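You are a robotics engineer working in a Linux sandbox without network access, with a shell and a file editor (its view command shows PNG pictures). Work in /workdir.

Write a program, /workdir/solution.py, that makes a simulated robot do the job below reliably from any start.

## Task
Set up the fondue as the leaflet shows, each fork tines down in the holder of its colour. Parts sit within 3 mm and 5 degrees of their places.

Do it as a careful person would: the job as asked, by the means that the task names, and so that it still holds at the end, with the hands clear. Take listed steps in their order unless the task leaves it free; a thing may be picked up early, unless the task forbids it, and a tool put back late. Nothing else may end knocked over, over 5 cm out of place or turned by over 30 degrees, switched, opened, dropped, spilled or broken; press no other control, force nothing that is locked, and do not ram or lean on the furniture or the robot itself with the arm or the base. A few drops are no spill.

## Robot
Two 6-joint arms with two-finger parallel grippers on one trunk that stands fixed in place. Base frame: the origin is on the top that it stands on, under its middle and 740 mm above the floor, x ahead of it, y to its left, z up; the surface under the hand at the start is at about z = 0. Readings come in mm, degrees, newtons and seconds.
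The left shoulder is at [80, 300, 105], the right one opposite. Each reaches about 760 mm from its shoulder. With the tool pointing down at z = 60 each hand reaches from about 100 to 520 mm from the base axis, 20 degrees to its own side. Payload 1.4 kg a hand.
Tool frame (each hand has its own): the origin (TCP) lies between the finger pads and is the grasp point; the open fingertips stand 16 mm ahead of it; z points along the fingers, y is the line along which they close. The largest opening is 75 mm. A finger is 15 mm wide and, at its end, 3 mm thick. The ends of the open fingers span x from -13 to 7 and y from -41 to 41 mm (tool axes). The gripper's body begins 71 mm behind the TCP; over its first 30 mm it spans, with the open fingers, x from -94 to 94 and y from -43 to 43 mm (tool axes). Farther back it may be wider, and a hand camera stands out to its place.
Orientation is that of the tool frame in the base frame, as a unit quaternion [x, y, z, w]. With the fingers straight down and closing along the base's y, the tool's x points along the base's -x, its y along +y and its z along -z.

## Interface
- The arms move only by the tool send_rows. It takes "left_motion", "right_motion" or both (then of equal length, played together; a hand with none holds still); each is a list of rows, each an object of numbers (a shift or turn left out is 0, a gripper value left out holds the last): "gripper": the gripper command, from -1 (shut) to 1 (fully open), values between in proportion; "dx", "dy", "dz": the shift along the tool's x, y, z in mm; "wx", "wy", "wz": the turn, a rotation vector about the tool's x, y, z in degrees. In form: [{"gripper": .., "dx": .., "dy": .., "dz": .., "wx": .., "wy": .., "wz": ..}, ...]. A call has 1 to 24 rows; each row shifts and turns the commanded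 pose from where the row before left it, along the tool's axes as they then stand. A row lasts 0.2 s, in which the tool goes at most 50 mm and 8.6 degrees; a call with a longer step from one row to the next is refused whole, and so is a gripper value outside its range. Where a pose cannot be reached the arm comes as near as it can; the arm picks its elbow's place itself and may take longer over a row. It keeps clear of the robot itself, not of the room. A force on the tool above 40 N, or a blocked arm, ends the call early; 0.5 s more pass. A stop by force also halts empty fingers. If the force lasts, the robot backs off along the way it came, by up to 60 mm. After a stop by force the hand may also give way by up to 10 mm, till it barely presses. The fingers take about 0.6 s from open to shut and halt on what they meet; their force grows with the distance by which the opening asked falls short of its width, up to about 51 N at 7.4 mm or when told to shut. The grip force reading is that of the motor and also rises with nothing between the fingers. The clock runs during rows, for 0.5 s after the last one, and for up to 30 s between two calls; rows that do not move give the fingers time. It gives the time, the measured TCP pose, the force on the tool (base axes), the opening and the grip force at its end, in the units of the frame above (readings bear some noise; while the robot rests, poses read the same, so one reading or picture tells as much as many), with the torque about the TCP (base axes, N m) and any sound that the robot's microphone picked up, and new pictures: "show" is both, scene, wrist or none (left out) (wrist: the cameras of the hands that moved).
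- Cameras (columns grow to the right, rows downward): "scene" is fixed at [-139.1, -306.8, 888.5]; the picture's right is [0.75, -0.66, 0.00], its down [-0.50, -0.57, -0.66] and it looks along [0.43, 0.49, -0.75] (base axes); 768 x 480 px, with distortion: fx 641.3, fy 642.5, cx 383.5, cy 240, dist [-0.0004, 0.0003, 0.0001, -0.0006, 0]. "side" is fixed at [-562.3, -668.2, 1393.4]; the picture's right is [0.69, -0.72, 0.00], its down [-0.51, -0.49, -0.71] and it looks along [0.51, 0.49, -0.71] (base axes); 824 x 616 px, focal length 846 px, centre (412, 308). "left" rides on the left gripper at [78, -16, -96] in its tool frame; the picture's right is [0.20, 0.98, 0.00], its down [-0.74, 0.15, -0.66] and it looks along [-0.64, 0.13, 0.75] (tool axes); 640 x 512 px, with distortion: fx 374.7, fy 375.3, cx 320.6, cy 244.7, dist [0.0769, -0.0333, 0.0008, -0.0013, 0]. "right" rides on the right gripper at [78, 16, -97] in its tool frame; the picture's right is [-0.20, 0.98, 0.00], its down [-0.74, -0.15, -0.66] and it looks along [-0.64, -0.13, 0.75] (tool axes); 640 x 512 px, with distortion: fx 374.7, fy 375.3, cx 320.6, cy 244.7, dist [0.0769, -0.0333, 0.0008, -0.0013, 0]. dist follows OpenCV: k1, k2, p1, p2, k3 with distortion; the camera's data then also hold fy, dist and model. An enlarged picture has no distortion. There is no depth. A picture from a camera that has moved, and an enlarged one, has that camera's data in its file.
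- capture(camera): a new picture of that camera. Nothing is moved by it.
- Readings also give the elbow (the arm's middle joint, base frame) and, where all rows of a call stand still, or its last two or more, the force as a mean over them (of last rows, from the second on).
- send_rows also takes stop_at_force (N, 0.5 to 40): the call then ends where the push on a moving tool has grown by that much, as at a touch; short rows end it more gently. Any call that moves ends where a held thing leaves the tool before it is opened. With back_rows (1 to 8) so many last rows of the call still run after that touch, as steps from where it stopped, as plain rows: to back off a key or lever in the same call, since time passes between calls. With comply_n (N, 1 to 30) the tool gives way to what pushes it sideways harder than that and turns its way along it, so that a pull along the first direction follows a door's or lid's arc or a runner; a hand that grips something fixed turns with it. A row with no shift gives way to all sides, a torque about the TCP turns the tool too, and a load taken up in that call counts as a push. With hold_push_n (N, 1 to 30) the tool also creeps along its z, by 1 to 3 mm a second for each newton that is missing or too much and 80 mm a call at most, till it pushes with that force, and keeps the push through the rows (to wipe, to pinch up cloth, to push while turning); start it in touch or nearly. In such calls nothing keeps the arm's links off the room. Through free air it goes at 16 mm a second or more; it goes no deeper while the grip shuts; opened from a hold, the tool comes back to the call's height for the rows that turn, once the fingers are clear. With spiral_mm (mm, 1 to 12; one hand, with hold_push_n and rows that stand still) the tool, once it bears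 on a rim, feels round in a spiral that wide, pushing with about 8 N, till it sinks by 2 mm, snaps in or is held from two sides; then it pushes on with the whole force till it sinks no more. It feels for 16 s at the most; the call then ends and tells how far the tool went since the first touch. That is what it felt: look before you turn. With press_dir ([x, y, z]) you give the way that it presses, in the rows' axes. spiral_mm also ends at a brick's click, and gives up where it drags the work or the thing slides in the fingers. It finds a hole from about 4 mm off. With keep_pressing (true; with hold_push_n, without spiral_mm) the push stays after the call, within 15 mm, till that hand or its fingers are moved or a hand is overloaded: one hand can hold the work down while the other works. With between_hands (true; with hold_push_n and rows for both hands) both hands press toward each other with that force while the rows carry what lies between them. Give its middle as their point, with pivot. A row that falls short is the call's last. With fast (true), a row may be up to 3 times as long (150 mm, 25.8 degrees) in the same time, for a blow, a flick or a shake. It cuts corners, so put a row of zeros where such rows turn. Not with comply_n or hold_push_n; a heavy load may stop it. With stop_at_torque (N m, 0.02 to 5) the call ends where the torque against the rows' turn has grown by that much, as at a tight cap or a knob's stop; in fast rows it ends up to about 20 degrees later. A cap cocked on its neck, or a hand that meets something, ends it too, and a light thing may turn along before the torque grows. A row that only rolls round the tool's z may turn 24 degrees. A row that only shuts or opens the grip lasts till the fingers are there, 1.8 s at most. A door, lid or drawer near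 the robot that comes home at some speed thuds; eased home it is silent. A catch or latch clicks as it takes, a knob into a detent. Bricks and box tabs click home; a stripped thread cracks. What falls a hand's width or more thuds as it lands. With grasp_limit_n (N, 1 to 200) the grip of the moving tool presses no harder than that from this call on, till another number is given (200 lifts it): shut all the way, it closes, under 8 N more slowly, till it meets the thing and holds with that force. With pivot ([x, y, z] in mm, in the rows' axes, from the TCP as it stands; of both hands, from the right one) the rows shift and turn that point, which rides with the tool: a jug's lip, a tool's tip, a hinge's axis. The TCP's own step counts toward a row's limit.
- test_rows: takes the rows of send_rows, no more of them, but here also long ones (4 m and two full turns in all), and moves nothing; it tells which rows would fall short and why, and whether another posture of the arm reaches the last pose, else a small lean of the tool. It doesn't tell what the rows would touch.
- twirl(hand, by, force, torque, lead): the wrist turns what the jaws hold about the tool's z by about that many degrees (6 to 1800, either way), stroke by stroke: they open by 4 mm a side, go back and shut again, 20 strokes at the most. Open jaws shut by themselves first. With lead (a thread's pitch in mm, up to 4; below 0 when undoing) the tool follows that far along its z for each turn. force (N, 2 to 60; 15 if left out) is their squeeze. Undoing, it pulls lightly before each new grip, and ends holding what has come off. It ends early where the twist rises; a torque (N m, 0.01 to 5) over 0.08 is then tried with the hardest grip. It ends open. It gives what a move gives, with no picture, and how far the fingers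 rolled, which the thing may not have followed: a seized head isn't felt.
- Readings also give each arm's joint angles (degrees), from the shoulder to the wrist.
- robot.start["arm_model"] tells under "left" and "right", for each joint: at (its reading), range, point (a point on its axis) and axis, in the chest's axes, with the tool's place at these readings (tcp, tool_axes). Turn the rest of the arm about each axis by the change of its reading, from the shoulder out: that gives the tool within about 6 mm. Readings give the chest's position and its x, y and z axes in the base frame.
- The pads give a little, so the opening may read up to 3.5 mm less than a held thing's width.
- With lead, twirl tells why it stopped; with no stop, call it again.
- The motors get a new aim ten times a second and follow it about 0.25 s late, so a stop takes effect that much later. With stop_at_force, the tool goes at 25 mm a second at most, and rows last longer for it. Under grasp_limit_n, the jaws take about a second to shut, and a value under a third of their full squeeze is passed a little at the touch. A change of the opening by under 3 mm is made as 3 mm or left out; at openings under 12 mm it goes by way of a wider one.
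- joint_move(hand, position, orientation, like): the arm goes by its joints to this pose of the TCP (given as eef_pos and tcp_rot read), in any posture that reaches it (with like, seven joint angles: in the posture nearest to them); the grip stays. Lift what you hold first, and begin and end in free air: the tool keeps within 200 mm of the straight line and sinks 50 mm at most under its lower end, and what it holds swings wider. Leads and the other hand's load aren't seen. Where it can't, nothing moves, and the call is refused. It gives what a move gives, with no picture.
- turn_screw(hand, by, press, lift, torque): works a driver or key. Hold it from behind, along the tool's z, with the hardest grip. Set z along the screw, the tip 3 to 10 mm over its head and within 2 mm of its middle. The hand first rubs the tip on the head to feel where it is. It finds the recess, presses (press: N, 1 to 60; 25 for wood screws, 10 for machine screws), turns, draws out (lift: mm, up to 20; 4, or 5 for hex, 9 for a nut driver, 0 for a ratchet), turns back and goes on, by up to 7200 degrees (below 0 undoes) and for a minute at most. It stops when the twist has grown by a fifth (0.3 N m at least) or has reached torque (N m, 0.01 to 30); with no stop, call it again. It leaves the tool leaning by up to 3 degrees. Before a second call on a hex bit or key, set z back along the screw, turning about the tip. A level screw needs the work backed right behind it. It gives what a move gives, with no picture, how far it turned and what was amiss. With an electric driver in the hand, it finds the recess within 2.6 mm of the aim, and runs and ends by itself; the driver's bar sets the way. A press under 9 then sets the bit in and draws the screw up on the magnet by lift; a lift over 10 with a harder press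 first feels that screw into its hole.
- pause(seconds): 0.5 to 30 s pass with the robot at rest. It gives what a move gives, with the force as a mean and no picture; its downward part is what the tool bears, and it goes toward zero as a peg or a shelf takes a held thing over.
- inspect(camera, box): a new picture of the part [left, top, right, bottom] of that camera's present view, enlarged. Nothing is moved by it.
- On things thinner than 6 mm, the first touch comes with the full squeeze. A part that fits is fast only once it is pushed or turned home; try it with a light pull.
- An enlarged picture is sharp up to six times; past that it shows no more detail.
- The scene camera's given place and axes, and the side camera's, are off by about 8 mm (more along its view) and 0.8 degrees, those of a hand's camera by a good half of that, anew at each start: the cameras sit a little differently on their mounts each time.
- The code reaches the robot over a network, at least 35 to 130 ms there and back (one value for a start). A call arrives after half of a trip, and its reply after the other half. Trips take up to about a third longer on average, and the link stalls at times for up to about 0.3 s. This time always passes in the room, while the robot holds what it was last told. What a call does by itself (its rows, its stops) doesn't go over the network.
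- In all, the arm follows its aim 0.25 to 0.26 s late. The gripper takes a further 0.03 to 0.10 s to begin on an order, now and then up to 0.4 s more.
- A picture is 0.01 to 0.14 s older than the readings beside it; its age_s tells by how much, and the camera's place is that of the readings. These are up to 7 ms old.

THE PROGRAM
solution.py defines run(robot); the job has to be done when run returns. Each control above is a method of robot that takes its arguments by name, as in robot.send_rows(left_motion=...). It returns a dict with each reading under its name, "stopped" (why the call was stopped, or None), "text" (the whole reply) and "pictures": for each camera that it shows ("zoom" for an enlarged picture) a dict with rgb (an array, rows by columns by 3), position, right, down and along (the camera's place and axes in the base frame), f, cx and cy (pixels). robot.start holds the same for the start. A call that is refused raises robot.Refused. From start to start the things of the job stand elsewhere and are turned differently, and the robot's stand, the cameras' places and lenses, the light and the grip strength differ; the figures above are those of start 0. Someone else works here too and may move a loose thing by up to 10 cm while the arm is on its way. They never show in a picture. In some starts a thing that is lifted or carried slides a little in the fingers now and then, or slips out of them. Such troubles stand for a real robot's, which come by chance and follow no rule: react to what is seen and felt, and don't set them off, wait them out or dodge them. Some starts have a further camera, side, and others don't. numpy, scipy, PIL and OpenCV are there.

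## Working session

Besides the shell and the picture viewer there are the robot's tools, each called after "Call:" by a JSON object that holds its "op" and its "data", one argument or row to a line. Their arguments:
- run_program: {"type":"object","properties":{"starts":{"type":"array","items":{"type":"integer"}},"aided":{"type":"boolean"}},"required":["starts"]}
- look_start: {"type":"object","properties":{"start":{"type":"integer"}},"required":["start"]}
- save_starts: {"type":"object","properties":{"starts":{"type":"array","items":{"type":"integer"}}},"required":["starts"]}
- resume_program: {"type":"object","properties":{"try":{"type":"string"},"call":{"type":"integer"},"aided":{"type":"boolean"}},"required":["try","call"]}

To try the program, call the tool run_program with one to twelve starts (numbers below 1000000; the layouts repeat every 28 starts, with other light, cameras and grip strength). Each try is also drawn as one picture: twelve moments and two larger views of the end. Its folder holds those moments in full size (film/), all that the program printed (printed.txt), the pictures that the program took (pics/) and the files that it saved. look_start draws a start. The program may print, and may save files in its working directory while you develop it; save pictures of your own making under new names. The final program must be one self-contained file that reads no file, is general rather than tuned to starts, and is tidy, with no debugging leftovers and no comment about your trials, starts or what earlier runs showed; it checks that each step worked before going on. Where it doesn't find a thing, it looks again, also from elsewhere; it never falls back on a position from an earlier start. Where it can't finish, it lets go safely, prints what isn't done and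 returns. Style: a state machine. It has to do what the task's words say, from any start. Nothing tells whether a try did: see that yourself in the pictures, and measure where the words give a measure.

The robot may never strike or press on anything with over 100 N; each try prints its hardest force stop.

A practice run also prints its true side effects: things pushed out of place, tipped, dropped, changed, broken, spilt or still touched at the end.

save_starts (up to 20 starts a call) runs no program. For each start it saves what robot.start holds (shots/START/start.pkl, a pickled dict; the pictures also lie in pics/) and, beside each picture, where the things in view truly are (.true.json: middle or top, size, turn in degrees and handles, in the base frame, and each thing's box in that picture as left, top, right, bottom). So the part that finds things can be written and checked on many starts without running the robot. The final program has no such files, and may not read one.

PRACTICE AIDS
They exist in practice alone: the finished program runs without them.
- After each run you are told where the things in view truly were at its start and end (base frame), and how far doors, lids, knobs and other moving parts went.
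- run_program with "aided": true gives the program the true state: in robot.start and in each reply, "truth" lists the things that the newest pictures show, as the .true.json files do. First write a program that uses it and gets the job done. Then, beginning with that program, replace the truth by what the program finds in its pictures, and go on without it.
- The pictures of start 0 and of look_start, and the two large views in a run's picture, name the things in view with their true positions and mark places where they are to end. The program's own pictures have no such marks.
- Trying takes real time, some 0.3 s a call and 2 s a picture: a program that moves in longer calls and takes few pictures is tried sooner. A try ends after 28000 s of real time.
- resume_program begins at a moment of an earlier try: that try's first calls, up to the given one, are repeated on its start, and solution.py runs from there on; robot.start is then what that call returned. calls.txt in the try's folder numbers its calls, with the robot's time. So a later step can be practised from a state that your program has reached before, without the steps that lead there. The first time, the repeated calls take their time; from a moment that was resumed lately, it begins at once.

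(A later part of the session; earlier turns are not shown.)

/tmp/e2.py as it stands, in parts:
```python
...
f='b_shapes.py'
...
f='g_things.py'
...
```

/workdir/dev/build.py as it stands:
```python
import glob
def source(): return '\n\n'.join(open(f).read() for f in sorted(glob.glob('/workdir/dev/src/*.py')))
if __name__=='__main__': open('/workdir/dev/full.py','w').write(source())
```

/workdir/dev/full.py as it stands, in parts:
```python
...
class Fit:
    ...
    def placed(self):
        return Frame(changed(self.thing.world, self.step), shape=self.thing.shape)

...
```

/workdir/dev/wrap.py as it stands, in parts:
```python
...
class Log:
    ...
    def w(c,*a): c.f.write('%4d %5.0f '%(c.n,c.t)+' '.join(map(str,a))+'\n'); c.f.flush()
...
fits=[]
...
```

View /workdir/view/a.png

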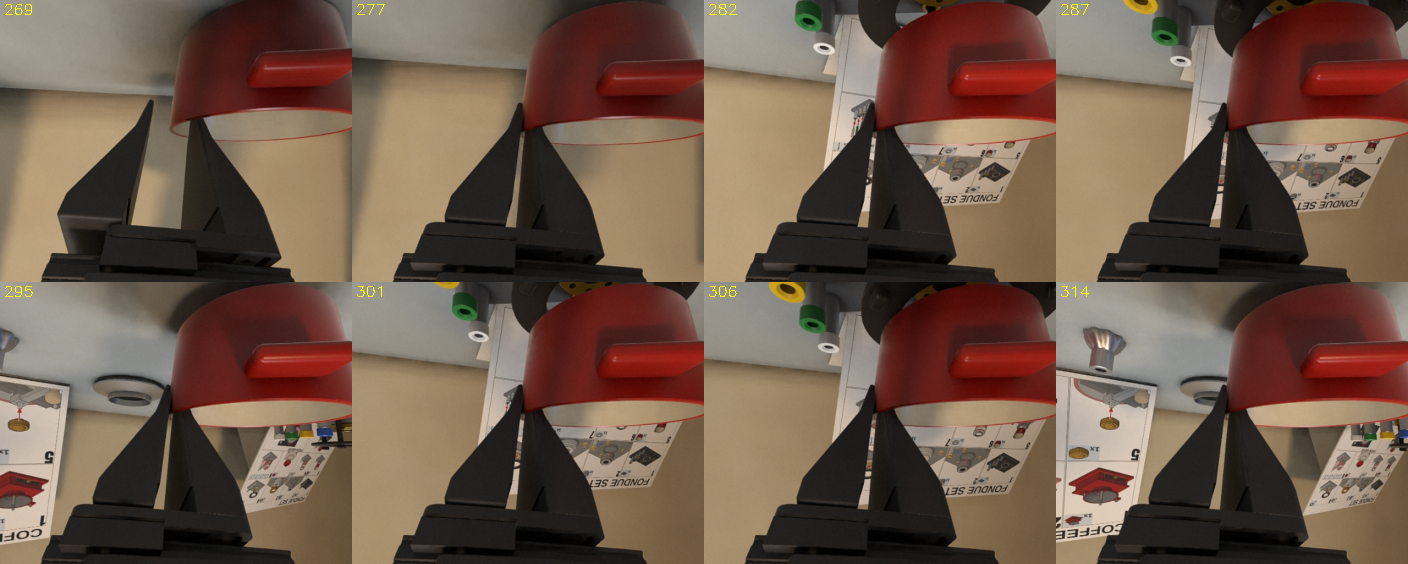

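```bash
cd /workdir/dev/src; cat i_watch.py
```

```text
# ---------------------------------------------------------------- keeping the belief up to date with the hands' cameras

class Watch(Room):
    EXPECTED, SOUGHT = 0.62, 0.75               # the share of its edges that a thing has to show, where it is expected and elsewhere
    ABSENT = 0.5                                # the share below which it is not there
    NUDGE = np.array([2.5, 2.5, 1, 1, 1, 2])    # how far a thing may have been pushed and still be followed

    def __init__(self, robot):
        super().__init__(robot)
        self.holder_votes = np.zeros((len(HOLDERS), len(COLOURS)))

    def surroundings(self, thing):
        """Points on a thing, and where they would be with it in its seat if that is near."""
        foot, points = thing.world[:3, 3], carry(thing.world, thing.shape.surface)
        way = carry(thing.support.world, thing.offset) - foot if thing.offset else np.zeros(3)
        return np.vstack([points, points + way]) if norm(way) < 100 else points

    def view(self, arm, blockers, focus=None):
        """A new picture from a hand's camera, enlarged round a thing if one is given."""
        arm.calm()
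        blockers = [part for each in blockers for part in each.parts()]
        part = View(arm.lens, arm.camera, blockers).narrow(self.surroundings(focus)) if focus else None
        return View(arm.picture(part), arm.camera, blockers)

    def sight_fingers(self, arm):
        """Finds how the hand's camera sits against its fingers."""
        for gap in (FULL_GAP, 40, 10):
            arm.rest(3, gap)
            view = self.view(arm, [])
            tips = Frame(parent=arm.tool, shape=fingers(arm.gap))
            fit = Fit(view, tips, [], self.belief.doubt(tips, view), starts=60)
            if fit.share < self.SOUGHT:
                return False
            self.belief.learn(fit)
        return True

    def look(self, arm, focus=None):
        """Takes in a new picture from a hand's camera; tells of each thing that it should show whether it does."""
        view = self.view(arm, self.arms, focus)
        table = self.table_colour(view)
        things = sorted(self.standing(), key=lambda thing: -len(Trace(view, thing, self.standing()).points))
        present = [thing for thing in things if not thing.missing]
        seen = {thing: self.follow(view, table, thing) for thing in things}
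        if lost := [thing for thing in present if thing.missing]:
            arm.distrust(min(0.15 * len(lost) ** 2, 1))
            seen |= {thing: self.follow(view, table, thing) for thing in lost}
        if not focus:
            seen |= {thing: True for thing in self.things if thing.missing and self.find(view, table, thing)}
            arm.dazzled = view.dazzled
        if not (focus or view.dazzled):
            if seen.get(self.slate):
                self.read_holders(view, table)
                for thing in self.standing([self.slate]):
                    thing.missing |= thing.parent is None and self.inside_slate(thing)
            self.note_bare_table(view)
        return collections.defaultdict(lambda: None, seen)

    def follow(self, view, table, thing):
        """Fits a thing where it is expected, or notes that it is missing there; gives None if the view leaves that open."""
        others, prior = self.standing([thing]), self.belief.doubt(thing, view)
        fit = Fit(view, thing, others, prior)
        loose, vague = thing.parent is None, np.trace(prior[:3, :3]) > 8 ** 2
        if ROUND < thing.period < 360 and fit.count >= 100 and fit.keyed <= 0 and not thing.placed:
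            fit = self.respun(view, thing, fit)
        if fit.count >= 50 and fit.share < self.SOUGHT and not vague:
            nudged = Fit(view, thing, others, prior + np.diag(self.NUDGE ** 2))
            if nudged.share > max(self.SOUGHT, fit.share + 0.15):
                fit = nudged
                self.belief.loosen(thing.slots, self.NUDGE)
        if vague:
            seen = fit.count >= 35 and fit.share > self.SOUGHT and (isinstance(thing.parent, Tool) or looks_right(view, table, fit))
        else:
            seen = fit.count >= 20 and fit.share > self.EXPECTED
        if seen:
            self.belief.learn(fit)
            thing.missing = False
            return True
        absent = fit.share < self.ABSENT or vague and loose and not view.dazzled
        if absent and loose and not thing.missing and fit.count >= 30 and view.shows(thing, others) > 0.7:
            thing.missing = True
        return False if absent and fit.count >= 40 else None

    def respun(self, view, thing, fit):
        """This fit, or a new one once the thing is believed turned about its own axis, if the edges that tell its turn ask for that."""
        prior = self.belief.doubt(thing, view) + np.diag([0, 0, 0, 0, 0, (ROUND / 2) ** 2])
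        spun = [Frame(thing.world @ rz(spin), shape=thing.shape) for spin in range(0, thing.period, ROUND)]
        rival = max((Fit(view, each, fit.others, prior) for each in spun), key=lambda each: each.keyed)
        if rival.share < self.SOUGHT or rival.keyed < 6:
            return fit
        axis = np.r_[0, 0, 0, thing.T[:3, 2]] * ROUND / 2
        thing.T, rival.thing = thing.T @ inv(thing.world) @ rival.thing.T, thing
        self.belief.loosen(thing.slots, np.outer(axis, axis))
        return rival

    def inside_slate(self, thing):
        return not self.slate.missing and self.nearest(carry(thing.world, thing.shape.surface), [self.slate]).min() < -3

    def find(self, view, table, thing):
        """Searches a whole view for a thing."""
        others = [other for other in self.standing([thing]) if other.parent is not thing and not other.missing]
        fits = []
        falls = [(up(level) @ thing.on_table, thing.FALLEN) for level in (0, SLATE_TOP + 3) if thing.fallen]
        for lying, doubt in [(lying, thing.FOUND) for lying in thing.lying] + falls:
            def fitted(T):
                probe = Frame(T, shape=thing.shape)
                return Fit(view, probe, others, self.belief.doubt(probe, view) + np.diag(np.square(doubt)), (4, 4, 6, 4, 4, 6))

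            for T in likely_poses(view, table, thing, lying, others):
                fits.append(fitted(T))
                if fits[-1].share > 0.5 and ROUND < thing.period < 180:
                    fits += [fitted(T @ rz(spin)) for spin in range(ROUND, thing.period, ROUND)]
            fits = [fit for fit in fits if fit.proven > self.SOUGHT and (fit.count > 150 or view.shows(fit.placed, others) > 0.8)
                    and looks_right(view, table, fit) and thing.suits_ground(view, table, fit) and not self.inside_slate(fit.placed)]
            if fits:
                fit = max(fits, key=lambda each: each.gain)
                thing.T, thing.known, thing.missing, fit.thing = fit.thing.T, True, False, thing
                self.belief.loosen(thing.slots, doubt, 0)
                self.belief.learn(fit)
                return True
        return False

    def read_holders(self, view, table):
        for votes, (x, y) in zip(self.holder_votes, HOLDERS):
            values = view.colours(carry(self.slate.world, circle(8, HOLDER_TOP + 0.5) + (x, y, 0)), self.standing())
            votes += [has_colour(values, table, colour).sum() for colour in COLOURS]
        order = max(itertools.permutations(range(len(HOLDERS))), key=lambda each: self.holder_votes[each, range(len(COLOURS))].sum())
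        if (self.holder_votes[order, range(len(COLOURS))] > 0.6 * self.holder_votes.sum(1)[list(order)] + 4).sum() >= len(COLOURS) - 1:
            for fork, holder in zip(self.forks, order):
                fork.offset = (*HOLDERS[holder], HOLDER_FLOOR)

    def table_colour(self, view, sure=False):
        """The table's colour in a view: where it is known to be bare, else beside the things, else (unless sure) anywhere."""
        beside = ndimage.binary_dilation(self.under.reshape(TABLE_SIZE), iterations=2).ravel() & ~self.under
        for spots in (self.bare, beside) if sure else (self.bare, beside, TABLE[:, 0] < 560):
            values = view.colours(TABLE[spots], self.standing())
            if len(values) >= 20:
                return np.median(values[values.sum(1) >= np.percentile(values.sum(1), 20)], 0)
        return None if sure else np.median(view.levels[3], (0, 1))

    def note_bare_table(self, view):
        self.claim([thing for thing in self.standing() if thing.parent is None])
        table = self.table_colour(view, True)
        shown = np.all([view.sees(TABLE + step, self.standing()) for step in circle(16, 0, 4)], 0)
        shown &= unit(view.world[:3, 3] - TABLE)[:, 2] > 0.6
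        if shown.any() and table is not None:
            values = view.sample(view.project(TABLE[shown, None] + np.column_stack(grid(*[np.arange(-10, 11, 2.5)] * 2, [0])))[0], 1)
            bare = ~shown
            bare[shown] = (np.ptp(values.mean(2), axis=1) < 0.08 * table.mean()) & has_colour(values, table, "table").all(1)
            bare = ndimage.binary_opening(bare.reshape(TABLE_SIZE), np.ones((3, 3))).ravel()
            self.bare_votes = np.clip(self.bare_votes + shown * np.where(bare, 1, -0.6), -3, 3)
            self.claim([])

    def look_from(self, arm, q, focus=None):
        self.go(arm, q)
        if not arm.held and arm.gap > 15:
            arm.rest(3, 10)
        return self.look(arm, focus)

    def explore(self, wanted, most):
        """Looks at the table from one place after another, as long as wanted(spots) gives weights for spots on it."""
        spots = TABLE[(TABLE % (2 * TABLE_STEP) == 0).all(1)]
        fresh, eyes_tried = np.exp(-(norm((spots - (400, 180, 0)) / (290, 480, 1)) ** 4)), []

        def liking(eyes):
            return np.prod([1 - 0.7 * np.exp(-(norm(eyes - eye) / 120) ** 2) for eye in eyes_tried], 0)

        while len(eyes_tried) < most and (weights := fresh * wanted(spots)).any():
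            (q, _), arm = max(((self.vantage(arm, spots, weights, liking), arm) for arm in self.arms), key=lambda each: each[0][1])
            if q is None:
                break
            self.park(self.other(arm))
            self.look_from(arm, q)
            eyes_tried.append(arm.camera.world[:3, 3])
            fresh[framed(arm.camera.world, spots, 600)] *= 0.2

    def look_for(self, things):
        """Looks for those of these things that are missing, first near where they were; tells whether all are found."""
        def wanted(spots):
            return sum(0.1 + 10 * np.exp(-(norm(spots - carry(thing.world, thing.shape.middle)) / 130) ** 2) if thing.known else 1
                       for thing in things if thing.missing)

        self.explore(wanted, 14)
        return not any(thing.missing for thing in things)

    def look_for_room(self):
        """Looks at the unmapped ground that both arms reach."""
        def wanted(spots):
            return (KDTree(TABLE[self.bare | self.under]).query(spots)[0] > 0) * np.exp(-(norm(spots - (330, 0, 0)) / 250) ** 2)

        self.explore(wanted, 3)

    @staticmethod
    def spread(thing, doubt):
        """By how many mm a thing's foot or top may be off, mainly sideways or by its turn, given the doubt about its pose."""
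        ends = [np.diag([1, 1, 0.6]) @ lever(UP * height)[:3] for height in (0, thing.shape.high[2])]
        ends += [np.diag([0, 0, 0, 0, 0, 0.6])] * (min(thing.period, thing.support.period) > ROUND)
        return np.sqrt(max(np.linalg.eigvalsh(end @ doubt @ end.T).max() for end in ends))

    def vagueness(self, thing):
        return self.spread(thing, self.belief.doubt(thing, thing.support))

    def vagueness_after(self, arm, camera, thing, blockers):
        """The vagueness that an enlarged picture from this pose of a hand's camera would leave."""
        view = View(arm.lens, Frame(camera), blockers + [Frame(camera @ inv(arm.camera.T), shape=fingers(10))])
        view.narrow(self.surroundings(thing))
        own, base = np.zeros((6, 6)), np.diag([0.3, 0.3, 0.3, 10, 10, 10])
        for each in {thing, thing.support, self.slate}:
            trace, shift = Trace(view, each, self.standing()), lever(each.world[:3, 3] - thing.world[:3, 3])
            (own if each is thing else base)[:] += (len(trace.points) > 30) * shift.T @ trace.promise() @ shift
        firmness = np.linalg.inv(self.belief.doubt(thing, thing.support) + 1e-6 * np.eye(6))
        return self.spread(thing, np.linalg.inv(firmness + own - own @ np.linalg.solve(own + base, own)))

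    def best_outlook(self, arm, thing, eyes_tried):
        """The cost and the joint angles of the most telling look at a thing against its support."""
        q, cameras = self.outlooks(arm, np.tile(self.surroundings(thing).mean(0), (5000, 1)), (200, 600), 78)
        eyes, blockers, options = cameras[:, :3, 3], self.other(arm).parts(), [(np.inf, None)]
        repeats = sum(np.exp(-(norm(eyes - eye) / 100) ** 2) for eye in eyes_tried)
        costs = self.effort(arm, q) + norm(eyes - thing.world[:3, 3]) / 2000 + repeats
        for batch in np.array_split(np.arange(len(q)), len(q) // 40 + 1) if len(q) else ():
            options += [(max(self.vagueness_after(arm, cameras[i], thing, blockers), 0.6 * thing.sure) * (1 + costs[i]), q[i])
                        for i in batch[self.roomy(arm, q[batch])]]
            if len(options) > 60:
                break
        return min(options, key=lambda option: option[0])

    def study(self, thing, arms, sure):
        """Looks at a thing from the most telling places till its pose is that sure; gives the arm that saw it last, if any."""
        witness, eyes_tried = None, []
        while arms and len(eyes_tried) < 3 and self.vagueness(thing) > sure:
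            (_, q), arm = min(((self.best_outlook(arm, thing, eyes_tried), arm) for arm in arms), key=lambda each: each[0][0])
            if q is None:
                break
            seen = self.look_from(arm, q, thing)[thing]
            if seen is False:
                self.belief.loosen(thing.slots, self.NUDGE)
            witness = arm if seen else None
            eyes_tried.append(arm.camera.world[:3, 3])
        return witness
```

```bash
cd /workdir/dev/src; cat d_see.py; grep -h RESPUN /workdir/runs/0*/log.txt | awk '{$1="";$2="";print}' | sort | uniq -c | sort -rn | head -30
```

```text
# ---------------------------------------------------------------- pictures, and fitting shapes to their edges

def camera_pose(picture):
    return tidy(pose(np.c_[picture["right"], picture["down"], picture["along"]], picture["position"]))


def in_sight(points, eye, things):
    """Which points none of these things hides from eye."""
    seen = np.ones(len(points), bool)
    for thing in things:
        T = thing.world
        rays, middle = points[seen] - eye, carry(T, thing.shape.middle) - eye
        share = np.clip(rays @ middle / (rays * rays).sum(1), 0, 1)
        passing = norm(rays * share[:, None] - middle) < thing.shape.radius + 5
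        if passing.any():
            passing[passing] = thing.shape.hides(carry(inv(T), rays[passing] + eye), carry(inv(T), eye), thing.grow)
            seen[seen] = ~passing
    return seen


class View(Frame):
    """A picture, taken by a camera's frame among the robot's parts that block its sight."""

    FINEST = 3.0            # pixels for each mm, beyond which enlarging shows more than the shapes hold

    def __init__(self, picture, camera, blockers):
        super().__init__(parent=camera)
        eye = self.world[:3, 3]
        self.blockers = [b for b in blockers if b.shape.distance(carry(inv(b.world), [eye]))[0] > 5]
        self.rgb = picture["rgb"]
        self.f = np.array([picture["f"], picture.get("fy", picture["f"])])
        self.centre = np.array([picture["cx"], picture["cy"]]) - 0.5
        self.dist = picture.get("dist", np.zeros(5))
        self.size = np.array(self.rgb.shape[1::-1])

    def glare(self):
        """Where the picture is blown out, so that no edge can show."""
        return cv2.erode(cv2.blur(self.rgb, (3, 3)).min(2), np.ones((5, 5))) > 245

    @property
    def dazzled(self):
        return self.glare.mean() > 0.15

    def levels(self):
        levels = [cv2.GaussianBlur(np.sqrt(self.rgb.astype(np.float32) + 4) * 16, (0, 0), 0.7)]
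        for _ in range(3):
            levels.append(cv2.pyrDown(levels[-1]))
        return levels

    def narrow(self, points):
        """Narrows the view to the part that shows these points, if that is small enough to be worth it, and gives that part."""
        pixels, depth = self.project(points[self.sees(points)])
        if len(pixels) < 5:
            return None
        fineness = self.f[0] / np.median(depth)
        share = max(*(np.ptp(pixels, axis=0) + 24 * fineness) / self.size, fineness / self.FINEST, 1 / 6)
        if share > 0.75:
            return None
        corner = ((pixels.min(0) + pixels.max(0) - share * self.size) / 2).clip(0, (1 - share) * self.size)
        self.f, self.centre = self.f / share, (self.centre - corner) / share
        return np.r_[corner, corner + share * self.size].astype(int).tolist()

    def project(self, points):
        """Pixels and depths of points in the room."""
        local = carry(inv(self.world), points)
        depth = local[..., 2]
        a, b = (np.clip(local[..., i] / np.maximum(depth, 1), -1.2, 1.2) for i in (0, 1))
        k1, k2, p1, p2, _ = self.dist
        r = a * a + b * b
        gain = 1 + k1 * r + k2 * r * r
        bent = np.stack([a * gain + 2 * p1 * a * b + p2 * (r + 2 * a * a), b * gain + 2 * p2 * a * b + p1 * (r + 2 * b * b)], -1)
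        return bent * self.f + self.centre, depth

    def sees(self, points, things=()):
        """Which points lie in the picture, hidden neither by the robot nor by these things."""
        pixels, depth = self.project(points)
        seen = (depth > 20) & (pixels > 3).all(-1) & (pixels < self.size - 4).all(-1)
        seen[seen] = in_sight(points[seen], self.world[:3, 3], [*self.blockers, *things])
        return seen

    def shows(self, thing, others):
        """The share of a thing's edges that lies in the picture with nothing else before it."""
        points = thing.shape.edges(carry(inv(thing.world), self.world[:3, 3]), 4)[0]
        return self.sees(carry(thing.world, points), others).mean()

    def sample(self, pixels, level=0):
        flat = (pixels.reshape(-1, pixels.shape[-2], 2) / 2 ** level).astype(np.float32)
        values = cv2.remap(self.levels[level], flat, None, cv2.INTER_LINEAR, borderMode=cv2.BORDER_REPLICATE)
        return values.reshape(*pixels.shape[:-1], 3)

    def colours(self, points, things=()):
        """The colours of those of the points that can be seen."""
        points = points[self.sees(points, things)]
        return self.sample(self.project(points)[0][None])[0] if len(points) else np.zeros((0, 3))


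class Trace:
    """The visible edge points of a thing in a view."""

    POINT_SHARE = 0.2       # neighbouring edge points err alike, so each counts for only so much
    BLUR = 0.8              # pixels by which a point may lie off its edge
    STRETCH_ERROR = 0.2     # mm and pixels by which a stretch of edge may be off as a whole

    def __init__(self, view, thing, others, spacing=6):
        T, eye = thing.world, view.world[:3, 3]
        scale = norm(carry(T, thing.shape.middle) - eye) / view.f[0]
        points, tangents, stretches = thing.shape.edges(carry(inv(T), eye), max(spacing * scale, 1.0))
        points, tangents = carry(T, points), tangents @ T[:3, :3].T
        keep = view.sees(points, others) & (np.abs((unit(points - eye) * tangents).sum(1)) < 0.985)
        self.view, self.points, self.stretches = view, points[keep], stretches[keep]
        self.blur = np.hypot(self.BLUR, thing.shape.blur / scale)
        self.pixels, self.depths = view.project(self.points)
        self.along = unit(view.project(self.points + 0.1 * tangents[keep])[0] - self.pixels)
        self.normal = self.along[:, ::-1] * (1, -1)
        pull = ((view.project(self.points + 0.1 * np.eye(3)[:, None])[0] - self.pixels) * self.normal).sum(2).T / 0.1
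        self.slopes = np.c_[pull, np.cross(self.points - T[:3, 3], pull) * RAD]     # pixels for each mm and degree

    def search(self, reach, count=5):
        """Offsets and strengths of the clearest picture edges within reach across each point."""
        level = int(np.clip(np.ceil(np.log2(reach / 20)), 0, 3))
        step = 2 ** level
        across = np.arange(-int(reach / step) - 2, int(reach / step) + 3) * step
        along = np.array([-2.5, -1.25, 0, 1.25, 2.5]) * min(step, 2)
        spots = (self.pixels[:, None, None] + along[:, None, None] * self.along[:, None, None]
                 + across[:, None] * self.normal[:, None, None])
        values = self.view.sample(spots, level)
        rise = norm(((values[:, :, 2:] - values[:, :, :-2]) / 2).mean(1))
        sideways = norm(values[:, -1, 1:-1] - values[:, 0, 1:-1]) / (along[-1] - along[0]) * step
        left, mid, right = rise[:, :-2], rise[:, 1:-1], rise[:, 2:]
        peak = (mid > left) & (mid >= right) & (sideways[:, 1:-1] < 0.7 * mid)
        offset = across[2:-2] + step * 0.5 * (right - left) / np.maximum(2 * mid - left - right, 1e-6)
        above = np.maximum(mid - np.clip(2.2 * np.percentile(rise, 25), 1.0, 4.0), 0)
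        strength = peak * above / (above + 4)
        best = np.argsort(-strength, 1)[:, :count]
        return np.take_along_axis(offset, best, 1), np.take_along_axis(strength, best, 1), step

    def evidence(self, weights, pulls):
        """The information about the thing's pose, and the pull on it, from those of its points."""
        J, members = self.slopes, self.stretches == np.unique(self.stretches)[:, None]
        slack = members @ (1 + (self.view.f[0] / self.depths) ** 2) / members.sum(1) * self.STRETCH_ERROR ** 2
        sums = members @ (J * weights[:, None])
        absorbed = sums.T / (members @ weights + 1 / slack)
        return (J.T * weights) @ J - absorbed @ sums, pulls @ J - absorbed @ (members @ pulls)

    def promise(self):
        """The information that a picture may be expected to give."""
        weights = np.full(len(self.points), 0.6 * self.POINT_SHARE / self.blur ** 2)
        return self.evidence(weights, 0 * weights)[0]


class Fit:
    """The step (with a prior covariance, sought over spread) that lays a thing's edges on those in a view."""

    STRAY = 0.08            # the weight of the chance that a point has no edge in the picture

    def __init__(self, view, thing, others, prior, spread=None, starts=24):
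        self.view, self.thing, self.others = view, thing, others
        self.firmness, self.information = np.linalg.inv(prior + 1e-6 * np.eye(6)), np.zeros((6, 6))
        self.step, self.gain, self.count = np.zeros(6), 0.0, 0
        self.keyed = 0.0                    # how many more than by chance match, of those that would move if the thing spun
        self.share = self.proven = 0.0      # the share of the edge points that match: of those clear of glare, and of all
        spread = prior if spread is None else np.linalg.inv(self.firmness + np.diag(np.power(spread, -2.0)))
        for _ in range(6):
            reach = self.improve(spread, starts)
            if reach <= 5:
                break
            spread, starts = spread / 9 + (reach > 12) * self.cov * 8 / 9, max(1, starts // 3)
        if reach:
            self.improve(self.cov, 1)

    @property
    def cov(self):
        return np.linalg.inv(self.firmness + self.information)

    @property
    def placed(self):
        return Frame(changed(self.thing.world, self.step), shape=self.thing.shape)

    def improve(self, spread, starts):
        placed = self.placed
        trace = Trace(self.view, placed, [placed, *self.others])
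        legible = ~self.view.glare[tuple(np.rint(trace.pixels).astype(int).T[::-1])]
        self.count = legible.sum()
        if self.count < 8:
            self.share = self.proven = 0.0
            return 0
        J = trace.slopes
        reach = np.clip(2.5 * np.percentile(np.sqrt(((J @ spread) * J).sum(1)), 80), 4, 150)
        offsets, strengths, fine = trace.search(reach)
        steps = np.random.default_rng(0).normal(size=(starts, 6)) @ np.linalg.cholesky(spread + 1e-9 * np.eye(6)).T
        steps[0] = 0
        squares = (J[:, :, None] * J[:, None, :]).reshape(len(J), -1)
        for width in np.r_[np.geomspace(max(reach / 4, fine), trace.blur * fine, 8), [trace.blur * fine] * 3]:
            miss = (offsets - (steps @ J.T)[:, :, None]) / width
            match = strengths * np.exp(-0.5 * np.minimum(miss * miss, 60))
            total = match.sum(2) + self.STRAY
            weight = trace.POINT_SHARE * match / total[:, :, None] / width ** 2
            information = (weight.sum(2) @ squares).reshape(starts, 6, 6)
            pull = (weight * offsets).sum(2) @ J - self.firmness @ self.step
            steps = np.linalg.solve(information + self.firmness, pull[:, :, None])[:, :, 0]
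        moved = steps + self.step
        gain = trace.POINT_SHARE * np.log(total / self.STRAY).sum(1) - 0.5 * ((moved @ self.firmness) * moved).sum(1)
        best = gain.argmax()
        matched = total[best] > 2 * self.STRAY
        self.gain, self.share, self.proven = gain[best], matched[legible].mean(), matched.mean()
        self.keyed = (matched - 0.35) @ (legible & (np.abs(J[:, 3:] @ placed.T[:3, 2]) * trace.depths > 0.02 * self.view.f[0]))
        self.information, pull = trace.evidence(weight[best].sum(1), (weight[best] * offsets).sum(1))
        self.step = change(self.thing.world, changed(placed.world, self.cov @ (pull - self.firmness @ self.step)))
        return reach
      1   RESPUN pot 73 keyed -3.5 7.1
      1   RESPUN pot 2 keyed -3.4 7.0
      1   RESPUN pot 17 keyed -1.9 6.4
      1   RESPUN pot 16 keyed -7.8 6.8
```

```bash
cd /workdir; cat > dev/upto.py <<'EOF'
"""Practice only: logs a run, with the keyed score of each pot fit, till the pot is placed."""
import wrap as W
from wrap import *
class Ex(W.Dev):
    def choose(s): return None if s.pot.placed else super().choose()
    def follow(s,view,table,thing):
        n=len(W.fits); r=super().follow(view,table,thing)
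        if thing is s.pot and W.fits[n].count>=50: Log.w('   keyed %.1f count %d share %.2f'%(W.fits[n].keyed,W.fits[n].count,W.fits[n].share),'rivals',np.array([f.keyed for f in W.fits[n+1:]]))
        return r
def run(robot): W.run(robot,Ex)
EOF
cat > solution.py <<'EOF'
import sys; sys.path.insert(0,"/workdir/dev")
from upto import run
EOF
```

```text
(no output)
```

Call:
{"op": "run_program", "data": {
  "starts": [430,404],
  "aided": true
}}

```text
start 430: the program ran to its end; ended at 524 s after 414 calls; force stops 0; side effects: none; picture: runs/030_start430/film.png
truly, at the start (base frame, mm): fondue slate middle [497.0, 477.0, 34.0], turned -90.0 degrees; blue fondue fork middle [479.0, 240.0, 15.0], turned -1.0 degrees; yellow fondue fork middle [407.0, 241.0, 15.0], turned -1.0 degrees; green fondue fork middle [515.0, 240.0, 15.0], turned -1.0 degrees; white fondue fork middle [443.0, 241.0, 15.0], turned -1.0 degrees; fondue burner middle [350.0, 655.0, 16.0], turned -24.0 degrees; flame ring middle [330.0, 484.0, 6.0], turned -60.0 degrees; pot stand middle [561.0, 676.0, 36.0], turned -102.0 degrees; fondue pot middle [645.0, 160.0, 28.0], turned -99.0 degrees; splash guard middle [466.0, 76.0, 12.0], turned 166.0 degrees; fondue lid middle [326.0, 358.0, 15.0], turned 171.0 degrees; leaflet middle [494.0, -246.0, 133.0], turned -109.0 degrees; crank nut middle [286.0, -156.0, 125.0], turned -90.0 degrees; bridge bar middle [286.0, -156.0, 93.0], turned -90.0 degrees; coffee mill middle [286.0, -156.0, 63.0], turned -90.0 degrees; mill crank middle [246.0, -156.0, 121.0], turned -180.0 degrees
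truly, at the end (base frame, mm): fondue slate middle [497.0, 477.0, 34.0], turned -90.0 degrees; blue fondue fork middle [479.0, 240.0, 15.0], turned -1.0 degrees; yellow fondue fork middle [407.0, 241.0, 15.0], turned -1.0 degrees; green fondue fork middle [515.0, 240.0, 15.0], turned -1.0 degrees; white fondue fork middle [443.0, 241.0, 15.0], turned -1.0 degrees; fondue burner middle [497.0, 503.0, 30.0], turned -36.0 degrees; flame ring middle [497.0, 502.0, 43.0], turned -90.0 degrees; pot stand middle [497.0, 502.0, 50.0], turned -90.0 degrees; fondue pot middle [498.0, 502.0, 106.0], turned -90.0 degrees; splash guard middle [466.0, 76.0, 12.0], turned 166.0 degrees; fondue lid middle [326.0, 358.0, 15.0], turned 171.0 degrees; fork rest middle [462.0, 234.0, 6.0], turned -91.0 degrees; leaflet middle [744.0, 482.0, 133.0], turned -109.0 degrees; new cone middle [338.0, -36.0, 17.0], turned -90.0 degrees
Setback in place: the stand does not go down
Setback in place: the stand does not go down
Setback in place: the stand does not go down

start 404: the program ran to its end; ended at 436 s after 338 calls; force stops 0; side effects: none; picture: runs/030_start404/film.png
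truly, at the start (base frame, mm): fondue slate middle [330.0, 236.0, 34.0], turned -107.0 degrees; blue fondue fork middle [424.0, 1.0, 15.0], turned 7.0 degrees; yellow fondue fork middle [353.0, -7.0, 15.0], turned 7.0 degrees; green fondue fork middle [460.0, 5.0, 15.0], turned 7.0 degrees; white fondue fork middle [388.0, -3.0, 15.0], turned 7.0 degrees; fondue burner middle [376.0, 415.0, 16.0], turned -30.0 degrees; flame ring middle [265.0, 453.0, 6.0], turned -63.0 degrees; pot stand middle [524.0, 402.0, 36.0], turned -79.0 degrees; fondue pot middle [585.0, -62.0, 28.0], turned -89.0 degrees; splash guard middle [532.0, -193.0, 12.0], turned -92.0 degrees; fondue lid middle [304.0, -158.0, 15.0], turned -149.0 degrees; new cone middle [288.0, -286.0, 17.0], turned -90.0 degrees; crank nut middle [236.0, -406.0, 125.0], turned -90.0 degrees; bridge bar middle [236.0, -406.0, 93.0], turned -90.0 degrees; leaflet middle [444.0, -496.0, 133.0], turned -109.0 degrees; coffee mill middle [236.0, -406.0, 63.0], turned -90.0 degrees
truly, at the end (base frame, mm): fondue slate middle [330.0, 236.0, 34.0], turned -107.0 degrees; blue fondue fork middle [424.0, 1.0, 15.0], turned 7.0 degrees; yellow fondue fork middle [353.0, -7.0, 15.0], turned 7.0 degrees; green fondue fork middle [460.0, 5.0, 15.0], turned 7.0 degrees; white fondue fork middle [388.0, -3.0, 15.0], turned 7.0 degrees; fondue burner middle [337.0, 260.0, 30.0], turned -61.0 degrees; flame ring middle [337.0, 260.0, 43.0], turned -152.0 degrees; pot stand middle [337.0, 260.0, 50.0], turned -107.0 degrees; fondue pot middle [337.0, 258.0, 106.0], turned -108.0 degrees; splash guard middle [532.0, -193.0, 12.0], turned -92.0 degrees; fondue lid middle [304.0, -158.0, 15.0], turned -149.0 degrees;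 fork rest middle [408.0, -7.0, 6.0], turned -83.0 degrees; leaflet middle [694.0, 232.0, 133.0], turned -109.0 degrees
Setback in place: the pot is not in its seat
Setback in place: the pot is not in its seat
```

```bash
cd /workdir/dev; cp full.py ../solution.py; grep -h -E "keyed|RESPUN|PICK pot|PLACE pot|SET_DOWN pot" ../runs/030_start430/log.txt ../runs/030_start404/log.txt | cut -c1-150 | sed 's/  */ /g' | awk '{$2="";printf "%s | ",$0}' | sed 's/keyed //g; s/count //g; s/share //g; s/rivals \[\]//g' | fold -w 220; echo; grep -n -E "PLACE stand|SETBACK" ../runs/030_start430/log.txt
```

```text
52  -3.5 58 0.66 rivals [-3.5] | 55  -5.6 105 0.68 rivals [-5.6 -6.3 -4.2 -2.9 -0.5 0.5 -1.5 -3.8 -4.5 -3.6 -3.9 -5.3 -5.6] | 66  -2.2 97 0.80  | 284  -0.8 133 0.86 rivals [-0.8 -1.5 -2.8 0.2 -0.5 -1.5 -2.5 -3.8 -4.5 -4.
6 -4.5 -3.2] | 288  -3.8 136 0.85 rivals [-3.8 -3.2 -2.8 -1.5 -1.8 -1.8 0.2 -3.8 -4.5 -4.6 -4.9 -4.2] | 292  -2.8 128 0.86 rivals [-3.1 -4.2 -3.8 -0.5 -2.2 -1.5 0.8 -3.8 -3.9 -3.5 -2.8 -2.4] | 297  -1.8 135 0.87 rivals [
-2.2 -2.5 -2.5 -0.8 -0.5 -1.5 -1.5 -3.8 -2.2 -3.9 -0.2 -2.9] | 325  PICK pot | 330  -1.8 281 0.95 rivals [-1.5 -1. -2.1 -1.7 -2.4 -3.2 -9.1 -9.8 -7.5 -6.8 -7.3 -3.6] | 335  -0.1 260 0.97 rivals [ 1. -2.4 -3.1 -5.6 0.7 -2
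.2 -9.5 -10.8 -6.1 -8. -2. -1.3] | 339  -0.3 274 0.90 rivals [ -0.3 -2.4 -6.3 -10.8 -4.2 -3.5 -6.9 -8.5 -2.3 -0.8 -5.6 -4.5] | 345  RESPUN pot 64 0.0 9.1 | 345  0.0 251 0.91 rivals [ 0. -2.4 -6.3 -8.1 9.1 -4.5 -8.5 -9.8 
-10.1 -5.2 -3.1 0. ] | 345  PLACE pot | 349  8.4 294 0.82  | 353  14.2 362 0.81  | 358  19.9 349 0.91  | 359  12.4 295 0.86  | 367  22.2 331 0.91  | 368  10.4 295 0.82  | 374  -0.9 292 0.41 rivals [ 6.5 -3.6 -7.5 -6.2 -2
. 0.2 0.9 0. -0.3 -2.4 -8. -5.9 12.8] | 381  13.8 280 0.92  | 389  10.8 282 0.88  | 393  RESPUN pot 2 -3.7 8.4 | 393  -3.7 320 0.82 rivals [ 8.4 -7.3 -9.9 -10.9 -3.7 -7. -11.2 -17.6 -18.2 -18.2 -11.3 -9.9] | 398  10.0 29
3 0.87  | 399  9.5 280 0.89  | 407  9.3 217 0.84  | 408  8.5 280 0.85  | 413  9.3 350 0.91  | 414  1.9 261 0.97  | 38  8.8 138 0.84  | 51  6.4 128 0.80  | 78  -0.3 50 0.96  | 199  PICK pot | 204  0.9 209 0.95  | 208  -1.
0 237 0.92 rivals [ -1.4 -0.3 -0.3 -0.7 -2.4 -5.6 -11.5 -9.9 -9.2 -7. -6. -2.5] | 214  -0.7 153 0.94 rivals [ -1.7 0. -1.7 -4.9 -4.6 -7.8 -11.2 -6.9 -4.2 -5.3 -3.1 -2.8] | 222  0.0 212 0.98 rivals [ 0. 0. -2.8 -6.3 -5.9 
-9.8 -11.2 -11.9 -5.6 -8. -4.2 -1. ] | 222  PLACE pot | 226  0.0 212 0.93 rivals [ 0. -0.3 -4.2 -5.9 -7.7 -9.8 -7.2 -0.6 -3.6 -0.9 -1.8 0. ] | 231  5.1 359 0.91  | 236  0.9 338 0.92  | 237  0.0 210 0.96 rivals [ 0. 0. -2
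.8 -6.6 -9.4 -11.2 -5.9 -9.6 -1.3 -3.7 5.5 0.9] | 244  -3.4 345 0.90 rivals [ -1.8 -7.8 -10.7 -16.6 -15.2 -18. -15.3 -12.8 -7. -9.6 -11.2 -4. ] | 245  0.0 212 0.93 rivals [ 0. 0. -2.4 -6.7 -9.1 -11.2 -6.9 -3.9 -3. -0.3 0
.8 0.3] | 253  -2.1 336 0.91 rivals [ 2.9 -8.5 -11.3 -13.7 -17.2 -17.4 -11.5 -14.8 -9.6 -4.3 -6.9 -3.7] | 254  0.0 212 0.95 rivals [ 0. 0. -2.8 -6.6 -9.1 -11.2 -6.2 -4.2 -3.3 4.3 4.5 -1. ] | 257  PLACE pot | 262  0.0 211
 0.96 rivals [ 0. 0. -3.1 -6.6 -9.1 -8.8 -9.2 -5.9 2.4 -1.7 1.5 -1.1] | 265  15.5 349 0.90  | 270  15.1 336 0.89  | 271  0.0 213 0.95 rivals [ 0. 0. -3.1 -6.6 -9.1 -11.2 -7.2 0.4 1.1 4.7 3.4 -0. ] | 279  12.8 325 0.87  |
 280  0.0 213 0.96 rivals [ 0. 0. -3.1 -6.6 -9.1 -11.2 -6.2 0.4 -1.6 -0.3 2.5 -0.7] | 283  PLACE pot | 287  0.0 213 0.96 rivals [ 0. 0. -3.1 -6.6 -9.1 -11.2 -5.5 -1.3 1. -2.3 1.8 -1. ] | 290  11.5 322 0.88  | 295  7.8 33
4 0.87  | 296  0.0 213 0.94 rivals [ 0. 0. -3.5 -6.6 -9.1 -11.2 -5.9 -2.9 0.4 -2.3 4.2 1.2] | 303  12.8 326 0.88  | 304  0.0 213 0.95 rivals [ 0. 0. -3.1 -6.6 -9.1 -11.2 -3.9 -5.6 2.4 4. 0.2 0. ] | 312  8.4 335 0.86  | 3
13  0.0 212 0.96 rivals [ 0. 0. -3.8 -6.6 -9.1 -10.2 -4.9 -3.6 -0.3 -2.4 -1.2 1.3] | 317  11.3 393 0.92  | 322  16.0 358 0.96  | 323  0.0 211 0.92 rivals [ 0. 0. -2.4 -6.6 -8.1 -11.2 -7.2 -1.6 -1.6 0.7 3.1 -1.4] | 331  5
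.0 305 0.90  | 332  0.0 211 0.95 rivals [ 0. 0. -3.8 -6.6 -9.1 -11.2 -5.9 -2.9 0.4 -1.3 2.2 0.7] | 337  22.8 353 0.94  | 338  0.8 174 0.95  | 
124: 202   286 PLACE stand
134: 213   298 SETBACK place Setback the stand does not go down
136: 216   301 PLACE stand
146: 227   310 SETBACK place Setback the stand does not go down
148: 230   314 PLACE stand
168: 255   335 SETBACK place Setback the stand does not go down
201: 297   390 PLACE stand
```

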